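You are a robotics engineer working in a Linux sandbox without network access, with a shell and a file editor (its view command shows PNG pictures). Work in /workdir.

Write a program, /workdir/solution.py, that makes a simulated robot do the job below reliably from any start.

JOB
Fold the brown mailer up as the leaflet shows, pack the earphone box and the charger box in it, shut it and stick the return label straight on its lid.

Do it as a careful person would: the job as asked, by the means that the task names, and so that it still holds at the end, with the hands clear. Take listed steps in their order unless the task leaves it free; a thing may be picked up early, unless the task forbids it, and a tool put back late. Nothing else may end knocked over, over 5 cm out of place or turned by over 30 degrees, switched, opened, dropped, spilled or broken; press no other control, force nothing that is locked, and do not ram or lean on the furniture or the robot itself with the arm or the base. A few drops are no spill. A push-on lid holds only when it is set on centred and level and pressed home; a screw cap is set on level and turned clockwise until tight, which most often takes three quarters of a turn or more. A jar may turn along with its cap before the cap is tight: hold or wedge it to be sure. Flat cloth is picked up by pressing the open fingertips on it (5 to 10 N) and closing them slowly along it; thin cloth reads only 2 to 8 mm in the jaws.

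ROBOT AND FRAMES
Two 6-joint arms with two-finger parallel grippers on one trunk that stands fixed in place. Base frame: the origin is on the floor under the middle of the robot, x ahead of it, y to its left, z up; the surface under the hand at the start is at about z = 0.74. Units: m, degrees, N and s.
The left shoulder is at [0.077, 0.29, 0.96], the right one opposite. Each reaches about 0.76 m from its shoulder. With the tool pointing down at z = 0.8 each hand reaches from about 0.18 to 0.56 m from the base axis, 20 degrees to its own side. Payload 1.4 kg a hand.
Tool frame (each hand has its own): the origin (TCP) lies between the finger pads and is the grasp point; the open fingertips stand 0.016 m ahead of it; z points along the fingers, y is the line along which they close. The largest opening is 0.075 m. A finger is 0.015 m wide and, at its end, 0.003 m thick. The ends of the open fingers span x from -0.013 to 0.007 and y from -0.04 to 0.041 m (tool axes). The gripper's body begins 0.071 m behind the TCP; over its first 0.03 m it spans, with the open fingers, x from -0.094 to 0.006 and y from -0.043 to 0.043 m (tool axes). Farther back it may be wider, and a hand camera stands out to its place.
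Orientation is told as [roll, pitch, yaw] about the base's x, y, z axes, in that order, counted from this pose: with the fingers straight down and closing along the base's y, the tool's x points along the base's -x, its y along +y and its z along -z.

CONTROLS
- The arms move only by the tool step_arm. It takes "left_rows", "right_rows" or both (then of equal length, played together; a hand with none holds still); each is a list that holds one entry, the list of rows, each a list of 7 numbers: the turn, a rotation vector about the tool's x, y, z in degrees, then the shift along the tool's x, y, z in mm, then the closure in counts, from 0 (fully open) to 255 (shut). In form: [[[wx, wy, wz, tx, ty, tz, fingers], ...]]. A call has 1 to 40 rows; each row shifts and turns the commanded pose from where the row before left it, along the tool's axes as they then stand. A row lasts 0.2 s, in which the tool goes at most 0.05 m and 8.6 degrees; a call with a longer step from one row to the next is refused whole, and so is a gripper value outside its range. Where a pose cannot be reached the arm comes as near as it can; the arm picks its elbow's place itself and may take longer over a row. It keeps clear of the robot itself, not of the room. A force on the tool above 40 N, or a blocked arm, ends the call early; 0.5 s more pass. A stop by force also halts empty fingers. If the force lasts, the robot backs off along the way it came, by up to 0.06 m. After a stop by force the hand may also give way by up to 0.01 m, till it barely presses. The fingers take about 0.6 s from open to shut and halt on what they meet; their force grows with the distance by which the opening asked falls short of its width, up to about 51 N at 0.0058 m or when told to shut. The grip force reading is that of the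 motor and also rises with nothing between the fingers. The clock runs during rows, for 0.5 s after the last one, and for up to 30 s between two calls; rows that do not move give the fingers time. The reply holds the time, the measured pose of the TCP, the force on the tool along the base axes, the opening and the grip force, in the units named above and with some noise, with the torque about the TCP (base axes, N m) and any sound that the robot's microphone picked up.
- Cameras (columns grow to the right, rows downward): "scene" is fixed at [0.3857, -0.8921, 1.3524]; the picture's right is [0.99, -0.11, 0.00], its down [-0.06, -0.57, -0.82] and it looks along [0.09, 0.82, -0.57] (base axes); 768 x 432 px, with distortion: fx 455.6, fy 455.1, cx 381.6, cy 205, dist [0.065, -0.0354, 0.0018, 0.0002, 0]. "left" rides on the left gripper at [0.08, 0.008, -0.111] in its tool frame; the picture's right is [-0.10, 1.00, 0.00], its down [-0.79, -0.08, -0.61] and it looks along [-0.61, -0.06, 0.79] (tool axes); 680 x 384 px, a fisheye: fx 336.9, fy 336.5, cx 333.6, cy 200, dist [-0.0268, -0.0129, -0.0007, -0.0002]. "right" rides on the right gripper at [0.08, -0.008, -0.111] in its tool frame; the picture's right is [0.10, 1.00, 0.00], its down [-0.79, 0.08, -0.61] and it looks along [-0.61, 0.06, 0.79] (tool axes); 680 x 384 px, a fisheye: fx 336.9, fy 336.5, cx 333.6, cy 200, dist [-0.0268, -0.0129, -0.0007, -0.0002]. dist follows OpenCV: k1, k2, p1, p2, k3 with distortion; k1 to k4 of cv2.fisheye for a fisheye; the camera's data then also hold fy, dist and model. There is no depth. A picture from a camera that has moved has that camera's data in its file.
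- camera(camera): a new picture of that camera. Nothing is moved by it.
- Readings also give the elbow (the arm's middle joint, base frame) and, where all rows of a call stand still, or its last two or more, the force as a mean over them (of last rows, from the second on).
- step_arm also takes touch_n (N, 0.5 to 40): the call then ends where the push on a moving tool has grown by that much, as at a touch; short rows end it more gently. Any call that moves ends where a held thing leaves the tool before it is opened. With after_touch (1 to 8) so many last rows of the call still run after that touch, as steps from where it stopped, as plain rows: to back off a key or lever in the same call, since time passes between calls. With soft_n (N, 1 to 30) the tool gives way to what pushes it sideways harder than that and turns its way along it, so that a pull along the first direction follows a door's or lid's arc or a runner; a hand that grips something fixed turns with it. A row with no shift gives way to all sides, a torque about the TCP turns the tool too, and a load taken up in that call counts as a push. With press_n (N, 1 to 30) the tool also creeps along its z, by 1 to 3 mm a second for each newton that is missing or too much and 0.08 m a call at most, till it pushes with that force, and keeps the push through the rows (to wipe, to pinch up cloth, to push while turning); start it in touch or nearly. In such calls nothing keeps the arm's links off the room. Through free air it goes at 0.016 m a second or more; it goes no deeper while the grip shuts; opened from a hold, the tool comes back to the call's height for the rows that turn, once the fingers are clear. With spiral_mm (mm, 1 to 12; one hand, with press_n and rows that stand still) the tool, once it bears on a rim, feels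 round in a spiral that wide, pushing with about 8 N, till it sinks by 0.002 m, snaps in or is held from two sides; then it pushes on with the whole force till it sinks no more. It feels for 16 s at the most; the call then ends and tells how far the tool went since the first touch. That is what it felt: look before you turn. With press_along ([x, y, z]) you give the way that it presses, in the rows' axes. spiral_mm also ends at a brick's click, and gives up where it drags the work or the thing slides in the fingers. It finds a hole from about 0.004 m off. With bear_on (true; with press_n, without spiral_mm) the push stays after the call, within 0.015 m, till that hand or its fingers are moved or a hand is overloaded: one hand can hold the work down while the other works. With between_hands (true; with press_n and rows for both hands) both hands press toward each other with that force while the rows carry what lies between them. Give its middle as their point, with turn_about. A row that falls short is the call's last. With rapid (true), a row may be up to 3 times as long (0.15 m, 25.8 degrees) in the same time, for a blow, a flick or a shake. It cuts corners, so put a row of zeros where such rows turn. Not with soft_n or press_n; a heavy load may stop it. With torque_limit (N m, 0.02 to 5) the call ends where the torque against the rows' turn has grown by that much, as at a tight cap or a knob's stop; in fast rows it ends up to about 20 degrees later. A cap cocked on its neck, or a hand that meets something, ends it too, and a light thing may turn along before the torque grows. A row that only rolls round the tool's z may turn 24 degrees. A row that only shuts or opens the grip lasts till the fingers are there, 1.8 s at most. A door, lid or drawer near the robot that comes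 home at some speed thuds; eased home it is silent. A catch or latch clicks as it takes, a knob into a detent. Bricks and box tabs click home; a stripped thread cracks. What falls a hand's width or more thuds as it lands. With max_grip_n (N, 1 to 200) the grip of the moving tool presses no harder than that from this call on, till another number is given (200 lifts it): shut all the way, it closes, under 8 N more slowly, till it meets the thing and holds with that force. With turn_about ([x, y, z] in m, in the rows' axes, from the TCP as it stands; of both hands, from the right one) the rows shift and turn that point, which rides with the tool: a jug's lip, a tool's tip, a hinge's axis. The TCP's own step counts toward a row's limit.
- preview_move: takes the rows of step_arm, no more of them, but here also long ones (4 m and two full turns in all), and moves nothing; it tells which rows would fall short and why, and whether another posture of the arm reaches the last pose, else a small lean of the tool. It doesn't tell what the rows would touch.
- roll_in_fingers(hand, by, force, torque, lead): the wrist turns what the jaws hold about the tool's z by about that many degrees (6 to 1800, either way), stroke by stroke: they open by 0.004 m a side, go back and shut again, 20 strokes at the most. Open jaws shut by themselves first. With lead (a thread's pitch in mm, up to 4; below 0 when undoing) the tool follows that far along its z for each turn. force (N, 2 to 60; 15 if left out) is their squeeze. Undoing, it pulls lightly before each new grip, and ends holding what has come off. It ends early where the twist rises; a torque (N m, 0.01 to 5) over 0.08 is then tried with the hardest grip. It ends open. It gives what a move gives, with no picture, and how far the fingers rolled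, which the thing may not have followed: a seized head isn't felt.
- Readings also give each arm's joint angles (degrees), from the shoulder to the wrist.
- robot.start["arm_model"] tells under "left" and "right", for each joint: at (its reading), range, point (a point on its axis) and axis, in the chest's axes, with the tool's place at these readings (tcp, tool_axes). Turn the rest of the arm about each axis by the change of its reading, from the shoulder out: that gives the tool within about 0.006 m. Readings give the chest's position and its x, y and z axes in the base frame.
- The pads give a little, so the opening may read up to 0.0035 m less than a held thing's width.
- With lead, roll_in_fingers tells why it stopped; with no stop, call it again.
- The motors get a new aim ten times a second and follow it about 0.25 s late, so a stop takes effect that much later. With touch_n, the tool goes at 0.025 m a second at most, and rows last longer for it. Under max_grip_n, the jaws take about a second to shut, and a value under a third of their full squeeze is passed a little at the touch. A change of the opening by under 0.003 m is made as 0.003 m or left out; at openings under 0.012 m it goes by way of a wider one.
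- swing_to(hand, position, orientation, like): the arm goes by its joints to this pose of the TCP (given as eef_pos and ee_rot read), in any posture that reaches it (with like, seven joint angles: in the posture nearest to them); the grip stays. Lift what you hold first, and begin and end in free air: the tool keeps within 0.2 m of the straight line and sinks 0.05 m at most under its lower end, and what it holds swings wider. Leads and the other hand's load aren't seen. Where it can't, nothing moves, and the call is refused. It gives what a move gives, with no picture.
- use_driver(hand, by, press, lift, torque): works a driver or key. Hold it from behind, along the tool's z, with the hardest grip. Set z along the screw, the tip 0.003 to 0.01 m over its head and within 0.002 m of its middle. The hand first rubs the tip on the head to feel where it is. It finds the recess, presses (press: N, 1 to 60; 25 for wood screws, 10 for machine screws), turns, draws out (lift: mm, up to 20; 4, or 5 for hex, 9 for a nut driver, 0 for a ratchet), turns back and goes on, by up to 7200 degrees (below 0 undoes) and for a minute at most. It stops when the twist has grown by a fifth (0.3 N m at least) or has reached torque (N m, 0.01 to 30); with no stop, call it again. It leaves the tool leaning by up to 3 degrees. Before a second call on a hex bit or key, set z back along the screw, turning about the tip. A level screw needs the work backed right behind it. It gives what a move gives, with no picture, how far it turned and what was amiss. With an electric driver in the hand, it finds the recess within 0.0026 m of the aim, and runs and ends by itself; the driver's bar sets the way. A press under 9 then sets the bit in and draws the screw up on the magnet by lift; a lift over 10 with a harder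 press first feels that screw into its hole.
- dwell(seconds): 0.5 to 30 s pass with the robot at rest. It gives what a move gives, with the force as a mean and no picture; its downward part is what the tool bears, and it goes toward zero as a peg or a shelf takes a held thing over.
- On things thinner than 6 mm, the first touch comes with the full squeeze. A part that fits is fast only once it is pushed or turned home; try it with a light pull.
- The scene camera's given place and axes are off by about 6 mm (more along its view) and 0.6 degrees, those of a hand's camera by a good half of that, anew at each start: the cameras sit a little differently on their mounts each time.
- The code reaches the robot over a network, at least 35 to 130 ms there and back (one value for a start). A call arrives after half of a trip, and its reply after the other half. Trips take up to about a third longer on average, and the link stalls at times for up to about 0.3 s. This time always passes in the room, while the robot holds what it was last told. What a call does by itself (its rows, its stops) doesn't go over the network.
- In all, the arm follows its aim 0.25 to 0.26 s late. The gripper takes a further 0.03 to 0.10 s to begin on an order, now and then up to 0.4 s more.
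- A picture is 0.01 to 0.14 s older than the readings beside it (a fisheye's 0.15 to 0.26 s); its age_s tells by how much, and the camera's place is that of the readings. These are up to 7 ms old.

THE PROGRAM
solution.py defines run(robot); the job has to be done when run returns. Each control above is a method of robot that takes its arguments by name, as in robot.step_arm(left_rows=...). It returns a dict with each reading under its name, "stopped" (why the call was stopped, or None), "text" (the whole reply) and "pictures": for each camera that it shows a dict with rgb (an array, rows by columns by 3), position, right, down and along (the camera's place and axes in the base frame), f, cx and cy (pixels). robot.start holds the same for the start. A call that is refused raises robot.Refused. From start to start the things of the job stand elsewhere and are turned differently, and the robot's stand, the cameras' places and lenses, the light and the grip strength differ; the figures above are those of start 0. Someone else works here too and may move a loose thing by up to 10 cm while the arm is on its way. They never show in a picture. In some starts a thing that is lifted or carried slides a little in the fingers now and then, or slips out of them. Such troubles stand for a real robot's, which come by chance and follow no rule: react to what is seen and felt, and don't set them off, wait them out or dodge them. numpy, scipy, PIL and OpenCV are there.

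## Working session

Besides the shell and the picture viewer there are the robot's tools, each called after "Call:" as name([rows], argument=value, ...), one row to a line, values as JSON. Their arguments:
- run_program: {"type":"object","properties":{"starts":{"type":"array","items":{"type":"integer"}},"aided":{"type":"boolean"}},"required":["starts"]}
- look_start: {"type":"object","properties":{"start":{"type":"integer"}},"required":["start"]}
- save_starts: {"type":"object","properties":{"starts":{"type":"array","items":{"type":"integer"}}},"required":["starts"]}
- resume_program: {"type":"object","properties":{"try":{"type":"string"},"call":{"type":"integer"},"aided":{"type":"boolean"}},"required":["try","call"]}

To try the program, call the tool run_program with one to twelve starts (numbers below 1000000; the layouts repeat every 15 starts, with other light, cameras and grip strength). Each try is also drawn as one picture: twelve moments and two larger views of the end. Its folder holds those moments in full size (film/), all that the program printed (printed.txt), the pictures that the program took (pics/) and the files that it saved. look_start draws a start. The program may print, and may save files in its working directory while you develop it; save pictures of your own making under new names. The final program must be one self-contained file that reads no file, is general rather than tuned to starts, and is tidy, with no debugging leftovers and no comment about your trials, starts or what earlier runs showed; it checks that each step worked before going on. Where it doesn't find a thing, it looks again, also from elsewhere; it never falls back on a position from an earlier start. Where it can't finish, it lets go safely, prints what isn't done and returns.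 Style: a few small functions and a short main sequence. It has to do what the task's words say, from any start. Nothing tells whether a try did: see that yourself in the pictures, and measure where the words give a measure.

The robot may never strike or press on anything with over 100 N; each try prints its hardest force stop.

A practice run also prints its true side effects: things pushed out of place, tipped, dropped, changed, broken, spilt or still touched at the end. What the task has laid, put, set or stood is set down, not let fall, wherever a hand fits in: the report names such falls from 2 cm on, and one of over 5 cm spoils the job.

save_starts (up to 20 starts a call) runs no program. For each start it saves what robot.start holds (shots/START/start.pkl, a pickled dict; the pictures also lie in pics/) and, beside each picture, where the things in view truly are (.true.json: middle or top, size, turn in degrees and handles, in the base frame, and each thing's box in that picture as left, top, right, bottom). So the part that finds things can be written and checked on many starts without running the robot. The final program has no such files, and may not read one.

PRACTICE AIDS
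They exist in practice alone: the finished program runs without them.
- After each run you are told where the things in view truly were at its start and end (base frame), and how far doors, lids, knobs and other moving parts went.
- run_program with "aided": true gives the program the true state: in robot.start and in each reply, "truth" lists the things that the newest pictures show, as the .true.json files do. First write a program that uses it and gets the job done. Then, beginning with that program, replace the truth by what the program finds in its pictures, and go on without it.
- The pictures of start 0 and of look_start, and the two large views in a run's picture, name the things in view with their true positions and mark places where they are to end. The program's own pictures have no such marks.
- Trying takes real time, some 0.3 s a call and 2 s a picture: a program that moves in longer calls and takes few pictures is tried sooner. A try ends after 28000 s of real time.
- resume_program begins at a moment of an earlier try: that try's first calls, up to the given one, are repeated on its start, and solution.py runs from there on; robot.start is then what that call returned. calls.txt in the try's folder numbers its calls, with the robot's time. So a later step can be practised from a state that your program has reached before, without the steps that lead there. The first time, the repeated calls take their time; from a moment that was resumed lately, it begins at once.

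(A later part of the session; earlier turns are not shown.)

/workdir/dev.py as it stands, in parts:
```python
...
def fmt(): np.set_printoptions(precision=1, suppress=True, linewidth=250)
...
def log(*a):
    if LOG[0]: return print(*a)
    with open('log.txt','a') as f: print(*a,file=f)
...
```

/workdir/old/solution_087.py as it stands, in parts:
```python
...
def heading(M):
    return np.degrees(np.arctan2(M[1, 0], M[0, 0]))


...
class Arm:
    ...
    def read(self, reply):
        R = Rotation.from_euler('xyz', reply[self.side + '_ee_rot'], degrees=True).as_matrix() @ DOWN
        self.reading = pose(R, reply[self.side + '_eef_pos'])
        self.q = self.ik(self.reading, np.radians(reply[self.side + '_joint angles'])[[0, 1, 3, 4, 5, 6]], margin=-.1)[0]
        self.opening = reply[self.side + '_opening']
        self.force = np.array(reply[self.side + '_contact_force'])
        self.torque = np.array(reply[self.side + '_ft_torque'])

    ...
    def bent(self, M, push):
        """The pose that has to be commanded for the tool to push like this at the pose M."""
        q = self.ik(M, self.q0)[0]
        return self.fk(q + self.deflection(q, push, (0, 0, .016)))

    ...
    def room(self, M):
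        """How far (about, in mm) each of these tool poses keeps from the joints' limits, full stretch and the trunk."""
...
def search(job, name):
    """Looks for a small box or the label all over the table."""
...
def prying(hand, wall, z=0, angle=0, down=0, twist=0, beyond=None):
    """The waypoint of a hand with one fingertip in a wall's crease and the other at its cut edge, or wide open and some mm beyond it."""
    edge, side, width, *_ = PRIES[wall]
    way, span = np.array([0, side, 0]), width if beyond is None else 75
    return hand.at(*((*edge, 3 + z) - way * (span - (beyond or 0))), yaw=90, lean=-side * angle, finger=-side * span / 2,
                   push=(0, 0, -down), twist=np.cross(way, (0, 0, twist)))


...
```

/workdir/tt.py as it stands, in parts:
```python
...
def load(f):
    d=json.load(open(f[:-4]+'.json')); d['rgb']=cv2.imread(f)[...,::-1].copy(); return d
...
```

```bash
cd /workdir && sed -n 135,260p ops.py; grep -n "def wall_work" -A14 ops.py; grep -n "best pose" runs/090_*/log.txt | head -40 | cut -c1-200
```

```text
def fold_front(job):
    hand = job.right
    pry(job, 'front') if job.again else hold(job, job.left)
    job.sight(hand, hand.at(40, -90, 110, 90, 15), loose={'front': 4}, grip=OPEN)
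    fold_wall(job, 'front', 7, 31)
    job.sight(hand, hand.at(120, -20, 130, 70, 20), loose={'front': (81, 55, 25), 'right front ear': 15, 'left front ear': 15})
    require(job.angles['front'] > 68, 'the front wall does not stand')


def back_stands(job):
    hand = job.right
    job.sight(hand, hand.at(230, 0, 150, 65, 30), hand.at(190, 0, 100, 75, 30), loose={'back': (78, 60, 44, 28, 12), 'lid': 3, 'front': 4})
    return job.angles['back'] > 62


def fold_back(job):
    def hook(pitch):
        return on_wall(hand, 'back', job.angles['back'], out=10, pitch=pitch)

    hand = job.right
    hold(job, job.left)
    if job.again and back_stands(job):
        return
    if job.again and job.angles['back'] < 20:
        pry(job, 'back')
    if job.angles['back'] < 25:
        job.sight(hand, hand.at(120, 50, 130), hand.at(150, 160, 100, 0, 25, 20), loose={'back': 4}, grip=SHUT)
    else:
        job.go(hand, hand.at(230, 0, 150, 65, 30), hand.at(220, 80, 200, 0, 18, 20), grip=SHUT)
    pitch = next((pitch for pitch in (16, 21, 26, 31) if hand.room(raised(hook(pitch), 45)[0]) > 10), 36)
    job.note('hook pitch', pitch)  #dev
    job.go(hand, raised(hook(pitch), 45), max_grip_n=200)
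    if job.angles['back'] < 25:
        job.look(hand, {'back': 4})
    fold_wall(job, 'back', 10, 13, pitch)
    job.go(hand, hand.at(220, 80, 185, 0, 18, 20), speed=38, spin=7)
    require(back_stands(job), 'the back wall does not stand')


def on_ear(hand, end, angle, force=0., out=0, up=0, beyond=0):
    """The waypoint of a fingertip that pushes an ear low down, where its wall is hardly loaded.

    The back wall leans, so that its ears rise as they turn, and the fingertip rises with them."""
    way, table, (u, n) = (1 if end == 'back' else -1), np.array(EARS[end]), arc(angle)
    rise = np.interp(angle, [-10, 35, 90, 150], [0, 1, 1, 0]) * (end == 'back')
    (x, y), z = (38 - 5 * rise) * u - 5 * n, np.interp(angle, [20, 60], [14, 10]) + 12 * rise
    turned = [np.interp(angle, table[:, 0], column) for column in table.T[1:]]
    return hand.at(90 + x + out, way * (58.5 - y + beyond), z + up, *turned, push=(force * n[0], -way * force * n[1], 0))


def behind_ear(hand, end):
    """The waypoints that bring a fingertip behind an ear: from above at the front, and low from the side under the leaning back wall."""
    steps = ((50, 60, 8), (42, 3, 8), (5, 0, 8)) if end == 'back' else ((10, 100, 0), (0, 40, 0))
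    return [on_ear(hand, end, EARS[end][0][0], 0, *step) for step in (*steps, (0, 0, 0))]


def sticks_out(job, hand, picture, ear):
    """Whether card shows, beside the rest of the mailer, where this ear would stand if it were left out."""
    camera, brown = inv(hand.box) @ picture['pose'], brownness(cv2.GaussianBlur(picture['rgb'], (0, 0), .7))
    free = (cv2.dilate(covered(picture, camera, job.angles, PANELS), np.ones((11, 11))) == 0) & np.isfinite(brown)
    regions = [free & (covered(picture, camera, {**job.angles, ear: angle}, [ear]) > 0) for angle in (-10, -45)]
    job.note('ear out', ear, ['%d/%d' % ((brown[r] > .09).sum(), r.sum()) for r in regions])  #dev
    return any((brown[region] > .09).sum() > .25 * region.sum() for region in regions)


def sweep_ear(job, hand, end):
    def at(angle, force=0., **how):
        return on_ear(hand, end, angle, force, **how)

    first, last = EARS[end][0][0], EARS[end][-1][0]
    job.go(hand, *behind_ear(hand, end), grip=SHUT, speed=25, spin=7, max_grip_n=200)
    job.tell(hand, 'behind')  #dev
    job.go(hand, *[at(a, np.interp(a, [-15, 15], [0, 2])) for a in np.linspace(first, last, 16)], at(last, 2), spin=6)
    job.tell(hand, 'swept'); job.ang('ear', (hand.side,))  #dev
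    easing = [at(a, np.interp(a, [90, 158], [0, 1.8])) for a in np.linspace(last - 18, 80, 5)]
    job.go(hand, *easing, at(80, out=20, up=10), at(80, out=50, up=70), spin=7)


def fold_ears(job, side):
    """Sweeps both ears of a side far in, while the other hand holds the blank."""
    hand, holder = job.hands if side == 'left' else job.hands[::-1]
    ears = {f'{side} {end} ear': end for end in ('back', 'front')}
    if side == 'right':
        shift_for(job, ear_work(job), BEARING, 16)
    hold(job, holder)
    if hand.push.any():
        let_go(job, hand)
    job.sight(hand, hand.at(190, 0, 100, 75, 30), loose={'back': 6, 'front': 4})
    for ear, end in ears.items():
        if job.angles[ear] < 45:
            sweep_ear(job, hand, end)
            job.angles[ear] = 84
    job.sight(hand, hand.at(190, 0, 120, 75, 30), loose={'back': (68, 52), 'front': 6, **dict.fromkeys(ears, 8)})
    job.ang('ears', (hand.side,))  #dev
    picture = job.view(hand)
    missed = {ear: EARS_OUT[end] for ear, end in ears.items() if sticks_out(job, hand, picture, ear)}
    job.angles.update(missed)
    require(not missed, f'the {side} ears do not stay in')


# ---------------------------------------------------------------- side walls
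BESIDE = (250, -6, 105, 0, 35, 45)
ROLLING = ((55, 64, 30, 2.5), (54, 64, 15, 2.5), (50, 58, 4, 2.5), (42, 50, 0, 2.5), (30, 42, 0, 2), (20, 36, 0, 1), (20, 26, 0, 0), (20, 16, 0, -1))


def on_front(hand, wall=90, up=0, down=0):
    """The waypoint of a pinch on the front wall from above."""
    box = hand.box @ pose(p=(0, 0, up * MM)) @ hinged(rx(90 - wall), (0, -56.5, 1.5))
    return hand.at(50, -56.5, 36, 90, 30, push=(0, 0, -down), box=box)


def square_front(job):
    """Pinches the front wall and sets it upright."""
    hand = job.right
    job.sight(hand, on_front(hand, 85, up=70), loose={'back': 8, 'front': 8}, grip=counts(44))
    wall = job.angles['front']
    job.go(hand, on_front(hand, wall, up=40), on_front(hand, wall), on_front(hand, wall), max_grip_n=200)
    job.go(hand, *[hand.stay()] * 4, grip=SHUT)
    job.go(hand, on_front(hand, wall, down=4), *[on_front(hand, 93, down=6)] * 2, on_front(hand))
    job.go(hand, on_front(hand), on_front(hand), on_front(hand, up=80), grip=counts(44))
    job.angles['front'] = 89


def on_lid(hand, wall=90, out=0, down=0, upright=False):
    """The waypoint of a pinch on the lid from the side."""
    y, z = (56.5, 1.5) + 134 * arc(wall)[0]
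747:def wall_work(job):
748-    """The main waypoints, hand by hand, of folding the front wall and the back wall."""
749-    left, right = job.hands
750-    return ([(left, [on_side(left, 90), on_side(left, 3)])]
751-            + [(right, [prying(right, wall, 45, beyond=6), prying(right, wall, down=14), prying(right, wall, 0, 48)]) for wall in PRIES]
752-            + [(right, [on_wall(right, wall, 16, out=25 if wall == 'back' else 10, pitch=28)] + [on_wall(right, wall, a) for a in (50, 90, 120, 150)])
753-               for wall in PRIES])
754-
755-
756-def ear_work(job):
757-    """The main waypoints of turning the ears in."""
758-    return ([(hand, [on_side(hand, 90), on_side(hand, 3)]) for hand in job.hands]
759-            + [(hand, behind_ear(hand, end)[1:2] + [on_ear(hand, end, a) for a, *_ in EARS[end][1::2]]) for hand in job.hands for end in EARS])
760-
761-
runs/090_start1032/log.txt:11:  75 best pose [ 340. -200.] -90 cost 39 now 110 room -20 @22 clear 8 support 78 free 4
runs/090_start1032/log.txt:12:  75 best pose [ 430. -240.] -110 cost 10 now 63 room 5 @10 clear 15 support 118 free 102
runs/090_start1032/log.txt:13:  75 best pose [380. -60.] -100 cost 17 now 95 room 20 @10 clear 6 support 102 free 73
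runs/090_start1032/log.txt:29:  105 best pose [ 340. -200.] -90 cost 39 now 113 room -20 @22 clear 8 support 78 free 4
runs/090_start1032/log.txt:30:  105 best pose [ 430. -240.] -110 cost 10 now 61 room 5 @10 clear 15 support 118 free 102
runs/090_start1032/log.txt:31:  105 best pose [380. -60.] -100 cost 17 now 94 room 20 @10 clear 6 support 102 free 73
runs/090_start1032/log.txt:122:  297 best pose [ 400. -280.] -95 cost 16 now 36 room -2 @2 clear 22 support 32 free 138
runs/090_start1032/log.txt:141:  340 best pose [ 400. -280.] -95 cost 16 now 48 room -2 @2 clear 22 support 32 free 138
runs/090_start1032/log.txt:165:  388 best pose [ 430. -240.] -110 cost 10 now 66 room 5 @10 clear 15 support 118 free 104
runs/090_start1032/log.txt:177:  418 best pose [ 400. -240.] -115 cost 0 now 23 room 25 @2 clear 19 support 103 free 106
runs/090_start1032/log.txt:191:  447 best pose [ 440. -240.] -110 cost 0 now 59 room 15 @1 clear 184 support 118 free 128
runs/090_start1032/log.txt:201:  471 best pose [380. -60.] -100 cost 17 now 88 room 20 @10 clear 6 support 102 free 49
runs/090_start1033/log.txt:11:  75 best pose [ 340. -200.] -90 cost 20 now 182 room -6 @32 clear 43 support 55 free 8
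runs/090_start1033/log.txt:12:  75 best pose [380. -80.] -90 cost 0 now 183 room 16 @16 clear 20 support 142 free 18
runs/090_start1033/log.txt:13:  75 best pose [ 350. -100.] -110 cost 4 now 114 room 12 @14 clear 16 support 83 free 171
runs/090_start1034/log.txt:11:  77 best pose [ 380. -220.] -95 cost 5 now 103 room 9 @20 clear 38 support 29 free 83
runs/090_start1034/log.txt:12:  77 best pose [ 400. -180.] -100 cost 0 now 110 room 18 @2 clear 131 support 41 free 127
runs/090_start1034/log.txt:13:  77 best pose [380. -60.] -100 cost 0 now 199 room 19 @18 clear 80 support 21 free 165
runs/090_start1034/log.txt:70:  187 best pose [ 400. -200.] -95 cost 0 now 6 room 14 @15 clear 19 support 49 free 59
runs/090_start1034/log.txt:90:  222 best pose [ 400. -180.] -100 cost 0 now 25 room 18 @2 clear 29 support 41 free 35
runs/090_start1034/log.txt:101:  249 best pose [ 380. -160.] -100 cost 0 now 0 room 31 @2 clear 40 support 21 free 43
runs/090_start1034/log.txt:113:  277 best pose [ 400. -180.] -100 cost 0 now 22 room 21 @7 clear 149 support 41 free 141
runs/090_start1034/log.txt:126:  304 best pose [380. -60.] -100 cost 0 now 60 room 19 @18 clear 61 support 21 free 73
runs/090_start1035/log.txt:11:  73 best pose [ 370. -220.] -90 cost 5 now 342 room 9 @7 clear 18 support 66 free 51
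runs/090_start1035/log.txt:12:  73 best pose [ 400. -180.] -100 cost 0 now 224 room 14 @2 clear 37 support 80 free 67
runs/090_start1035/log.txt:13:  73 best pose [380. -60.] -100 cost 0 now 363 room 26 @10 clear 26 support 60 free 105
runs/090_start1035/log.txt:93:  238 best pose [ 380. -240.] -95 cost 0 now 3 room 14 @2 clear 27 support 68 free 131
runs/090_start1035/log.txt:113:  273 best pose [ 400. -180.] -100 cost 0 now 42 room 14 @2 clear 22 support 80 free 66
runs/090_start1035/log.txt:123:  300 best pose [ 390. -180.] -100 cost 0 now 8 room 15 @2 clear 20 support 70 free 74
runs/090_start1035/log.txt:134:  327 best pose [ 400. -180.] -100 cost 0 now 2 room 19 @7 clear 167 support 80 free 149
runs/090_start1035/log.txt:144:  351 best pose [380. -60.] -100 cost 0 now 60 room 26 @10 clear 26 support 60 free 82
runs/090_start1036/log.txt:11:  74 best pose [ 370. -200.] -90 cost 7 now 121 room 7 @7 clear 46 support 27 free 119
runs/090_start1036/log.txt:12:  74 best pose [ 400. -180.] -100 cost 1 now 73 room 13 @2 clear 55 support 41 free 99
runs/090_start1036/log.txt:13:  74 best pose [380. -60.] -100 cost 0 now 114 room 25 @10 clear 49 support 21 free 139
runs/090_start1036/log.txt:66:  178 best pose [ 380. -200.] -90 cost 0 now 4 room 14 @15 clear 36 support 37 free 106
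runs/090_start1036/log.txt:86:  213 best pose [ 400. -180.] -100 cost 1 now 38 room 13 @2 clear 28 support 41 free 87
runs/090_start1036/log.txt:101:  249 best pose [ 390. -160.] -100 cost 0 now 0 room 25 @2 clear 18 support 31 free 67
runs/090_start1036/log.txt:112:  276 best pose [ 400. -180.] -100 cost 0 now 2 room 20 @7 clear 184 support 41 free 157
runs/090_start1036/log.txt:123:  301 best pose [380. -60.] -100 cost 0 now 50 room 25 @10 clear 49 support 21 free 108
runs/090_start1037/log.txt:11:  72 best pose [ 380. -240.] -100 cost 18 now 414 room -0 @33 clear 10 support 15 free 89
```

```bash
cd /workdir; sed -n 158,183p runs/090_start1033/trace.txt | cut -c1-200; grep -n "" runs/090_start1033/trace.txt | sed -n '/^[0-9]*:16[0-9] /p;/^[0-9]*:17[0-9] /p;/^[0-9]*:18[0-3] /p' | cut -c1-200
```

```text
184 263.3 step move r tip [ 45.6 -89.7  74.9] goal [ 45.3 -88.4  74.4] F [ 0.5  1.7 -0.7] op 71.8 q [ 23.  18. 124.  57.  81. -65.]
185 265.1 step move r tip [129.4  -1.1 111.5] goal [130.   -0.4 109.8] F [-0.2  0.6 -0.6] op 71.8 q [ -9.   5. 124.  46.  70. -74.]
186 265.9 step move r tip [129.6  -0.1 112.2] goal [130.   -0.4 109.8] F [ 0.2  0.8 -0.4] op 71.8 q [ -9.   5. 124.  46.  70. -75.]
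188 268.4 step move r tip [ 44.6 -87.2  46.9] goal [ 44.6 -85.7  45.8] F [-0.7 -0.2  1.4] op 74.9 q [ 31.   2. 148.  27.  91. -56.]
189 269.2 step move r tip [ 44.6 -87.5  46.6] goal [ 44.6 -85.7  45.8] F [ 0.  -0.1  1.9] op 74.9 q [ 31.   2. 148.  26.  91. -56.]
191 270.5 step move r tip [ 44.9 -88.   13.6] goal [ 44.7 -85.9  12.6] F [0.7 0.  1.2] op 74.9 q [ 32.  11. 150.  17.  91. -55.]
192 271.3 step move r tip [ 44.9 -88.8  13.4] goal [ 44.7 -85.9  12.6] F [0.3 0.6 0.2] op 74.9 q [ 32.  10. 150.  17.  91. -55.]
194 273.1 step move r tip [ 45.5 -90.5   1.9] goal [ 45.  -86.4   0.5] F [ 0.6 -1.   7.1] op 74.5 q [ 32.  14. 150.  13.  91. -55.]
195 274.1 step move r tip [ 45.9 -90.9   2.4] goal [ 45.  -89.7   0.8] F [-0.8 -1.6  2.6] op 66.7 q [ 32.  13. 151.  12.  91. -55.]
196 275.5 step move r tip [ 44.5 -93.2   1.5] goal [ 45.  -89.7   0.8] F [ 0.2  3.3 11.1] op 66.3 q [ 32.  13. 151.  13.  91. -54.]
197 276.5 step move r tip [ 45.1 -92.9   0.9] goal [ 45.  -89.7   1.1] F [0.8 0.5 8.3] op 66.3 q [ 32.  14. 151.  13.  90. -55.]
198 277.5 step move r tip [ 45.4 -92.8   0.8] goal [ 45.  -89.7   1.2] F [-0.2 -2.  10.6] op 66.7 q [ 31.  14. 151.  13.  90. -55.]
199 278.5 step move r tip [ 44.1 -93.    0.8] goal [ 45.  -89.7   1.1] F [-0.   0.7  9.6] op 66.7 q [ 32.  14. 151.  13.  90. -55.]
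200 284.8 step move r tip [ 44.2 -93.4   1. ] goal [ 45.  -89.7   1.1] F [ 0.  -0.3 10.9] op 59.3 q [ 32.  14. 151.  13.  90. -55.]
201 286.8 step move r tip [ 42.7 -91.1  42.6] goal [ 45.4 -90.2  40.8] F [ 0.4  0.5 -0.5] op 74.9 q [ 32.   4. 147.  26.  91. -54.]
202 288.8 step move l tip [205.3  -5.6   2.2] goal [212.4 -11.6  -6.6] F [ 2.4 -1.   8.5] op 74.9 q [ 39.  33. 119.   3.  62. -48.]
203 289.8 step move l tip [205.4  -5.5   2.2] goal [212.5 -11.6  -6.6] F [2.6 0.1 7.9] op 74.9 q [ 39.  33. 119.   3.  62. -48.]
204 291.8 step move l tip [251.  -10.7  76.4] goal [251.4  -9.9  76.5] F [-0.5 -0.6 -1.1] op 74.9 q [ 34.  19. 119.  23.  60. -54.]
205 297.1 step move l tip [525.1 -39.1 211. ] goal [525.9 -38.7 211.9] F [-1.1 -1.6 -1.4] op 74.9 q [ -6.  -4. 109.  64.  88.  -8.]
206 297.9 step move r tip [ 39.5 -89.7  46.8] goal [ 41.8 -89.5  44.7] F [-0.3  0.2 -0.9] op 74.9 q [ 33.   2. 147.  27.  91. -54.]
207 298.8 step move r tip [ 39.4 -89.5  46.8] goal [ 41.7 -89.4  44.7] F [-0.4  0.1 -0.7] op 74.9 q [ 33.   2. 147.  27.  91. -54.]
208 300.8 step move r tip [ 40.7 -94.8 141.3] goal [ 42.3 -94.1 139.5] F [ 0.2 -0.4 -0.4] op 74.9 q [ 33. -12. 134.  54.  91. -53.]
209 305.3 step move r tip [279.1 -27.9 212.2] goal [280.5 -27.3 211.5] F [-1.7 -1.  -1.5] op 74.9 q [-34.   8.  97.  66.  84. -31.]
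210 308.9 step move l tip [205.3  -1.1  89.8] goal [205.   -0.   89.9] F [ 1.4 -0.5  0.4] op 74.9 q [ 39.  21. 113.  21.  63. -48.]
211 309.7 step move l tip [204.1  -0.7  90.1] goal [205.   -0.   89.9] F [ 1.6 -1.7  0.1] op 74.9 q [ 39.  21. 112.  21.  62. -48.]
213 314.0 step move l tip [212.6 -10.7  -6. ] goal [205.   0.   3.] F [-0.5 -0.4 26.5] op 74.9 q [ 40.  34. 120.   4.  63. -47.]
137:161 226.9 step move r tip [ 46.4 -92.9   1.4] goal [ 45.  -88.9   0.5] F [0.5 0.3 8.5] op 74.9 q [ 32.  13. 151.  13.  91. -55.]
138:162 227.9 step move r tip [ 46.9 -93.4   1.5] goal [ 45.  -89.7   0.8] F [ 1.  -2.5  4.3] op 67.1 q [ 32.  13. 151.  13.  91. -55.]
139:163 229.3 step move r tip [ 46.  -95.3   0.5] goal [ 45.  -89.7   0.8] F [ 0.3  1.9 10.5] op 66.7 q [ 32.  13. 151.  13.  91. -55.]
140:164 230.3 step move r tip [ 46.7 -94.9   0.8] goal [ 45.  -89.7   1.1] F [ 0.8 -1.6 12.7] op 66.7 q [ 32.  14. 150.  14.  91. -55.]
141:165 231.3 step move r tip [ 46.4 -95.    0.6] goal [ 45.  -89.7   0.9] F [-0.5  0.1 13.3] op 66.7 q [ 32.  14. 150.  14.  91. -55.]
142:166 232.3 step move r tip [ 45.7 -95.5   0.5] goal [ 45.  -89.7   0.8] F [-0.   1.5 12.5] op 66.7 q [ 32.  14. 151.  13.  91. -55.]
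143:167 238.1 step move r tip [ 45.6 -95.3   0.4] goal [ 45.  -89.7   0.8] F [-1.  -0.2 13.2] op 56.6 q [ 32.  14. 151.  13.  91. -54.]
144:168 240.1 step move r tip [ 43.  -90.9  42.2] goal [ 45.4 -90.2  40.6] F [-0.1 -0.1 -1. ] op 74.9 q [ 32.   3. 147.  26.  91. -54.]
145:169 241.5 step move r tip [ 45.4 -87.6  46. ] goal [ 44.6 -85.8  45.8] F [-0.2 -0.   0.8] op 74.9 q [ 31.   3. 147.  27.  91. -55.]
146:170 242.3 step move r tip [ 45.4 -87.6  46. ] goal [ 44.6 -85.8  45.8] F [ 0.2 -0.1  1.2] op 74.9 q [ 31.   3. 147.  27.  91. -55.]
147:172 243.5 step move r tip [ 45.8 -89.   13.1] goal [ 44.7 -85.9  12.7] F [-0.1  0.2  0.2] op 74.9 q [ 31.  11. 150.  16.  91. -56.]
148:173 244.3 step move r tip [ 45.9 -89.   13.1] goal [ 44.7 -85.9  12.7] F [-1.3  0.9  1.1] op 74.9 q [ 31.  11. 150.  16.  91. -56.]
149:175 246.2 step move r tip [ 46.2 -91.5   1.7] goal [ 45.  -86.4   0.5] F [ 0.6 -0.3  6.8] op 74.9 q [ 31.  14. 150.  13.  91. -55.]
150:176 247.2 step move r tip [ 45.7 -90.2   2.3] goal [ 45.  -89.7   0.8] F [-0.5  0.3  2.5] op 67.1 q [ 32.  13. 151.  13.  91. -55.]
151:177 248.6 step move r tip [ 44.8 -92.6   1.5] goal [ 45.  -89.7   0.8] F [ 1.3  4.8 10. ] op 66.7 q [ 32.  13. 151.  13.  91. -55.]
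152:178 249.6 step move r tip [ 45.  -92.3   1. ] goal [ 45.  -89.7   1.1] F [0.1 1.2 9.7] op 66.7 q [ 31.  14. 151.  13.  90. -56.]
153:179 250.6 step move r tip [ 45.6 -92.2   1.1] goal [ 45.  -89.7   1.3] F [ 0.2 -1.4  9.6] op 67.1 q [ 31.  14. 150.  14.  90. -56.]
154:180 256.4 step move r tip [ 45.5 -91.8   1.2] goal [ 45.  -89.7   1.3] F [ 0.5 -0.8  9.7] op 64.0 q [ 31.  14. 150.  14.  90. -56.]
155:181 259.1 step move r tip [ 45.6 -71.7  13.7] goal [ 44.9 -79.   27.1] F [ 1.8 -0.9  6.9] op 35.5 q [ 17.  53.  98.  73.  76. -76.]
156:182 260.7 step move r tip [ 41.6 -71.5   5. ] goal [ 45.1 -86.9  17.3] F [1.3 2.8 4.7] op 9.4 q [ 21.  33. 122.  44.  80. -68.]
157:183 261.7 step move r tip [ 41.1 -97.6  18.7] goal [ 45.  -86.6  17.1] F [-0.1  0.1  8.2] op 71.4 q [ 22.  32. 123.  50.  78. -67.]
```

```bash
cd /workdir && cp old/solution_087.py /tmp/keep087.py; cat > /tmp/a.py <<'E'
import sys,glob,pickle,re
sys.path.insert(0,'/workdir')
import dev; from dev import *
fmt()
for d in sorted(glob.glob('/workdir/runs/08[59]_*')+glob.glob('/workdir/runs/090_*')):
    L=open(d+'/log.txt').read()
    m=re.search(r'DONE crease the back wall.*resume at (\d+)',L)
    if not m: continue
    fs=sorted(glob.glob(d+'/state_*.pkl')); f=[f for f in fs if int(f[-8:-4])>=int(m[1])][0]
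    s=pickle.load(open(f,'rb')); h=s.right
    out=[]
    for p in (0,13,21,26):
        r=h.room(h.bent(*prying(h,'front',0,-3.8,down=p,twist=-.2 if p else 0)))
        q,j,st,tr=h.parts
        out.append('%d: j%.0f tr%.0f'%(p,j,tr))
    print(d[-13:],(s.box[:2,3]*1000).round(),round(heading(s.box)),out,np.degrees(q).round(), np.degrees(h.offset))
print(np.degrees(h.range))
E
python3 /tmp/a.py; grep -h "NOTE" runs/08*/log.txt runs/090*/log.txt | grep -i "short" | cut -c1-330 | tail -12
```

```text
085_start1000 [ 364. -218.] -90 ['0: j49 tr38', '13: j47 tr18', '21: j45 tr3', '26: j44 tr-7'] [ 23.  20. 151.  14.  83. -64.] [ 0.1 -0.8  0.1  1.6 -0.3 -2.6]
085_start1001 [ 374. -200.] -91 ['0: j57 tr46', '13: j55 tr27', '21: j53 tr12', '26: j52 tr3'] [ 27.  23. 147.  18.  84. -63.] [-0.2 -1.  -0.1 -1.  -1.9  1.7]
085_start1002 [ 341. -183.] -91 ['0: j48 tr10', '13: j46 tr-6', '21: j45 tr-18', '26: j44 tr-26'] [ 36.  20. 151.  16.  84. -54.] [-1.3 -1.1  0.1 -2.1 -0.7 -0.2]
085_start1003 [ 337. -201.] -90 ['0: j41 tr12', '13: j39 tr-5', '21: j37 tr-19', '26: j36 tr-27'] [ 30.  17. 155.  13.  82. -57.] [ 0.3 -0.7 -0.4  0.4  0.8 -1.8]
085_start1008 [ 374. -256.] -96 ['0: j48 tr45', '13: j46 tr25', '21: j44 tr9', '26: j43 tr-1'] [ 16.  20. 152.  16.  83. -67.] [-0.7 -0.4 -0.8 -0.1 -0.5 -1.4]
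085_start1009 [ 372. -185.] -90 ['0: j60 tr46', '13: j58 tr28', '21: j56 tr13', '26: j55 tr4'] [ 31.  23. 146.  15.  84. -61.] [-1.3 -0.5  0.2  1.9 -1.2  1.5]
085_start1012 [ 370. -200.] -91 ['0: j56 tr44', '13: j53 tr25', '21: j52 tr10', '26: j51 tr1'] [ 27.  22. 148.  16.  83. -62.] [ 0.1 -0.8 -0.   0.8 -0.7 -0.2]
085_start1014 [ 339. -180.] -91 ['0: j48 tr5', '13: j46 tr-11', '21: j44 tr-23', '26: j43 tr-31'] [ 35.  20. 151.  16.  82. -52.] [ 0.5 -0.9 -0.5 -2.3  0.4 -1.5]
089_start1015 [ 360. -220.] -90 ['0: j47 tr34', '13: j45 tr14', '21: j43 tr-1', '26: j42 tr-10'] [ 23.  19. 152.  14.  83. -63.] [ 0.2 -0.7  0.   1.6 -0.2 -2.7]
089_start1016 [ 373. -201.] -91 ['0: j57 tr45', '13: j54 tr26', '21: j52 tr11', '26: j51 tr2'] [ 27.  23. 147.  18.  84. -64.] [-0.3 -1.1  0.1 -1.2 -1.9  1.7]
089_start1017 [ 340. -202.] -91 ['0: j42 tr9', '13: j40 tr-8', '21: j39 tr-22', '26: j38 tr-30'] [ 32.  18. 154.  15.  83. -58.] [-1.4 -0.9 -0.3 -1.9 -0.7 -0.1]
089_start1018 [ 338. -202.] -90 ['0: j42 tr13', '13: j39 tr-5', '21: j38 tr-18', '26: j37 tr-26'] [ 30.  17. 155.  13.  82. -57.] [ 0.5 -0.7 -0.2  0.4  0.9 -2.2]
089_start1023 [ 385. -280.] -95 ['0: j51 tr56', '13: j48 tr33', '21: j46 tr16', '26: j45 tr6'] [ 10.  21. 151.  18.  83. -74.] [-0.8 -0.4 -0.9  0.1 -0.6 -1.6]
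089_start1024 [ 373. -204.] -90 ['0: j56 tr47', '13: j53 tr27', '21: j51 tr12', '26: j50 tr2'] [ 27.  22. 148.  15.  83. -66.] [-1.2 -0.7  0.   2.3 -1.   1.8]
089_start1027 [ 371. -201.] -90 ['0: j55 tr44', '13: j53 tr25', '21: j51 tr10', '26: j50 tr0'] [ 27.  22. 148.  16.  83. -63.] [ 0.1 -0.7 -0.1  0.9 -0.6 -0.2]
089_start1029 [ 339. -201.] -90 ['0: j42 tr5', '13: j39 tr-12', '21: j38 tr-26', '26: j37 tr-34'] [ 30.  18. 155.  16.  82. -57.] [ 0.4 -0.9 -0.6 -2.3  0.5 -1.7]
089_start1040 [ 422. -224.] -95 ['0: j74 tr84', '13: j71 tr62', '21: j69 tr46', '26: j68 tr35'] [ 20.  28. 139.  23.  84. -64.] [-0.8 -0.2 -1.5 -1.  -1.9 -0.4]
089_start1041 [ 360. -220.] -90 ['0: j48 tr34', '13: j45 tr14', '21: j43 tr-1', '26: j42 tr-10'] [ 25.  20. 152.  15.  84. -62.] [-1.3 -1.1  0.2  0.3 -1.4 -3.4]
090_start1032 [ 340. -202.] -91 ['0: j43 tr9', '13: j41 tr-8', '21: j39 tr-21', '26: j38 tr-29'] [ 32.  18. 154.  16.  83. -58.] [-1.5 -1.  -0.  -2.2 -0.8  0.2]
090_start1033 [ 337. -199.] -91 ['0: j41 tr10', '13: j39 tr-6', '21: j37 tr-19', '26: j36 tr-27'] [ 31.  17. 155.  13.  82. -55.] [ 0.6 -0.7 -0.5  0.6  0.9 -1.8]
090_start1034 [ 378. -223.] -95 ['0: j57 tr49', '13: j54 tr30', '21: j52 tr15', '26: j51 tr6'] [ 24.  22. 147.  14.  80. -64.] [-0.5 -0.4 -0.1  3.   2.7  2.9]
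090_start1035 [ 370. -220.] -90 ['0: j51 tr44', '13: j48 tr24', '21: j46 tr8', '26: j45 tr-1'] [ 24.  20. 150.  16.  83. -64.] [-1.2 -0.3 -0.6  0.8 -0.5 -2.9]
090_start1036 [ 369. -202.] -90 ['0: j54 tr43', '13: j51 tr23', '21: j49 tr9', '26: j48 tr-1'] [ 26.  21. 149.  16.  83. -62.] [ 0.3 -0.6 -0.5  0.5 -0.8 -0.5]
090_start1037 [ 380. -238.] -100 ['0: j56 tr49', '13: j54 tr31', '21: j52 tr16', '26: j51 tr8'] [ 21.  22. 148.  16.  82. -61.] [ 0.2 -0.5 -0.5  0.8  0.9  2. ]
090_start1038 [ 380. -276.] -98 ['0: j49 tr48', '13: j46 tr28', '21: j44 tr12', '26: j43 tr1'] [ 12.  20. 151.  16.  83. -69.] [-0.8 -0.5 -0.8 -0.1 -0.4 -1.7]
090_start1043 [ 358. -182.] -90 ['0: j54 tr22', '13: j52 tr4', '21: j50 tr-10', '26: j49 tr-18'] [ 33.  22. 148.  18.  85. -55.] [-0.5 -1.1 -0.3 -3.1 -2.4 -1.8]
090_start1044 [ 339. -201.] -91 ['0: j42 tr4', '13: j39 tr-13', '21: j38 tr-26', '26: j37 tr-35'] [ 30.  18. 155.  16.  82. -57.] [ 0.4 -0.8 -0.8 -2.1  0.5 -1.5]
090_start1056 [ 375. -220.] -90 ['0: j54 tr49', '13: j51 tr28', '21: j49 tr13', '26: j48 tr3'] [ 23.  22. 149.  16.  84. -65.] [-1.4 -1.   0.1  0.3 -1.4 -3.2]
[[-148.  173.]
 [ -88.  118.]
 [   2.  175.]
 [ -88.   88.]
 [   2.  178.]
 [-118.  118.]]
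  NOTE 304 479.2 ["right hand out of reach, approached as far as the arm can: row 1 (row 1: the arm would meet the robot's body; short by 0.018 m and 6.0 degrees)"]
  NOTE 289 482.5 ["right hand out of reach, approached as far as the arm can: row 4 (row 4: the arm would meet the robot's body; short by 0.012 m and 3.0 degrees)"]
  NOTE 290 483.3 ["right hand out of reach, approached as far as the arm can: row 1 (row 1: the arm would meet the robot's body; short by 0.02 m and 6.0 degrees)"]
  NOTE 296 494.0 ["right hand out of reach, approached as far as the arm can: row 1 (row 1: the arm would meet the robot's body; short by 0.025 m and 7.0 degrees)"]
  NOTE 383 618.9 ['left hand out of reach, approached as far as the arm can: row 3 (row 3: the arm would meet the other arm; short by 0.021 m and 6.0 degrees)']
  NOTE 384 620.1 ['left hand out of reach, approached as far as the arm can: row 1 (row 1: the arm would meet the other arm; short by 0.018 m and 3.0 degrees)']
  NOTE 79 107.5 ["left hand out of reach, approached as far as the arm can: row 3 (row 3: the arm would meet the robot's body; short by 0.004 m and 0.0 degrees)"]
  NOTE 337 542.3 ["right hand out of reach, approached as far as the arm can: row 1 (row 1: the arm would meet the robot's body; short by 0.007 m and 1.0 degrees)"]
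  NOTE 338 543.1 ["right hand out of reach, approached as far as the arm can: row 1 (row 1: the arm would meet the robot's body; short by 0.018 m and 3.0 degrees)"]
  NOTE 339 543.9 ["right hand out of reach, approached as far as the arm can: row 1 (row 1: the arm would meet the robot's body; short by 0.023 m and 5.0 degrees)"]
  NOTE 340 544.7 ["right hand out of reach, approached as far as the arm can: row 1 (row 1: the arm would meet the robot's body; short by 0.003 m and 1.0 degrees)"]
  NOTE 296 466.2 ["right hand out of reach, approached as far as the arm can: row 1 (row 1: the arm would meet the robot's body; short by 0.007 m and 1.0 degrees)", 'heard: click, click']
```

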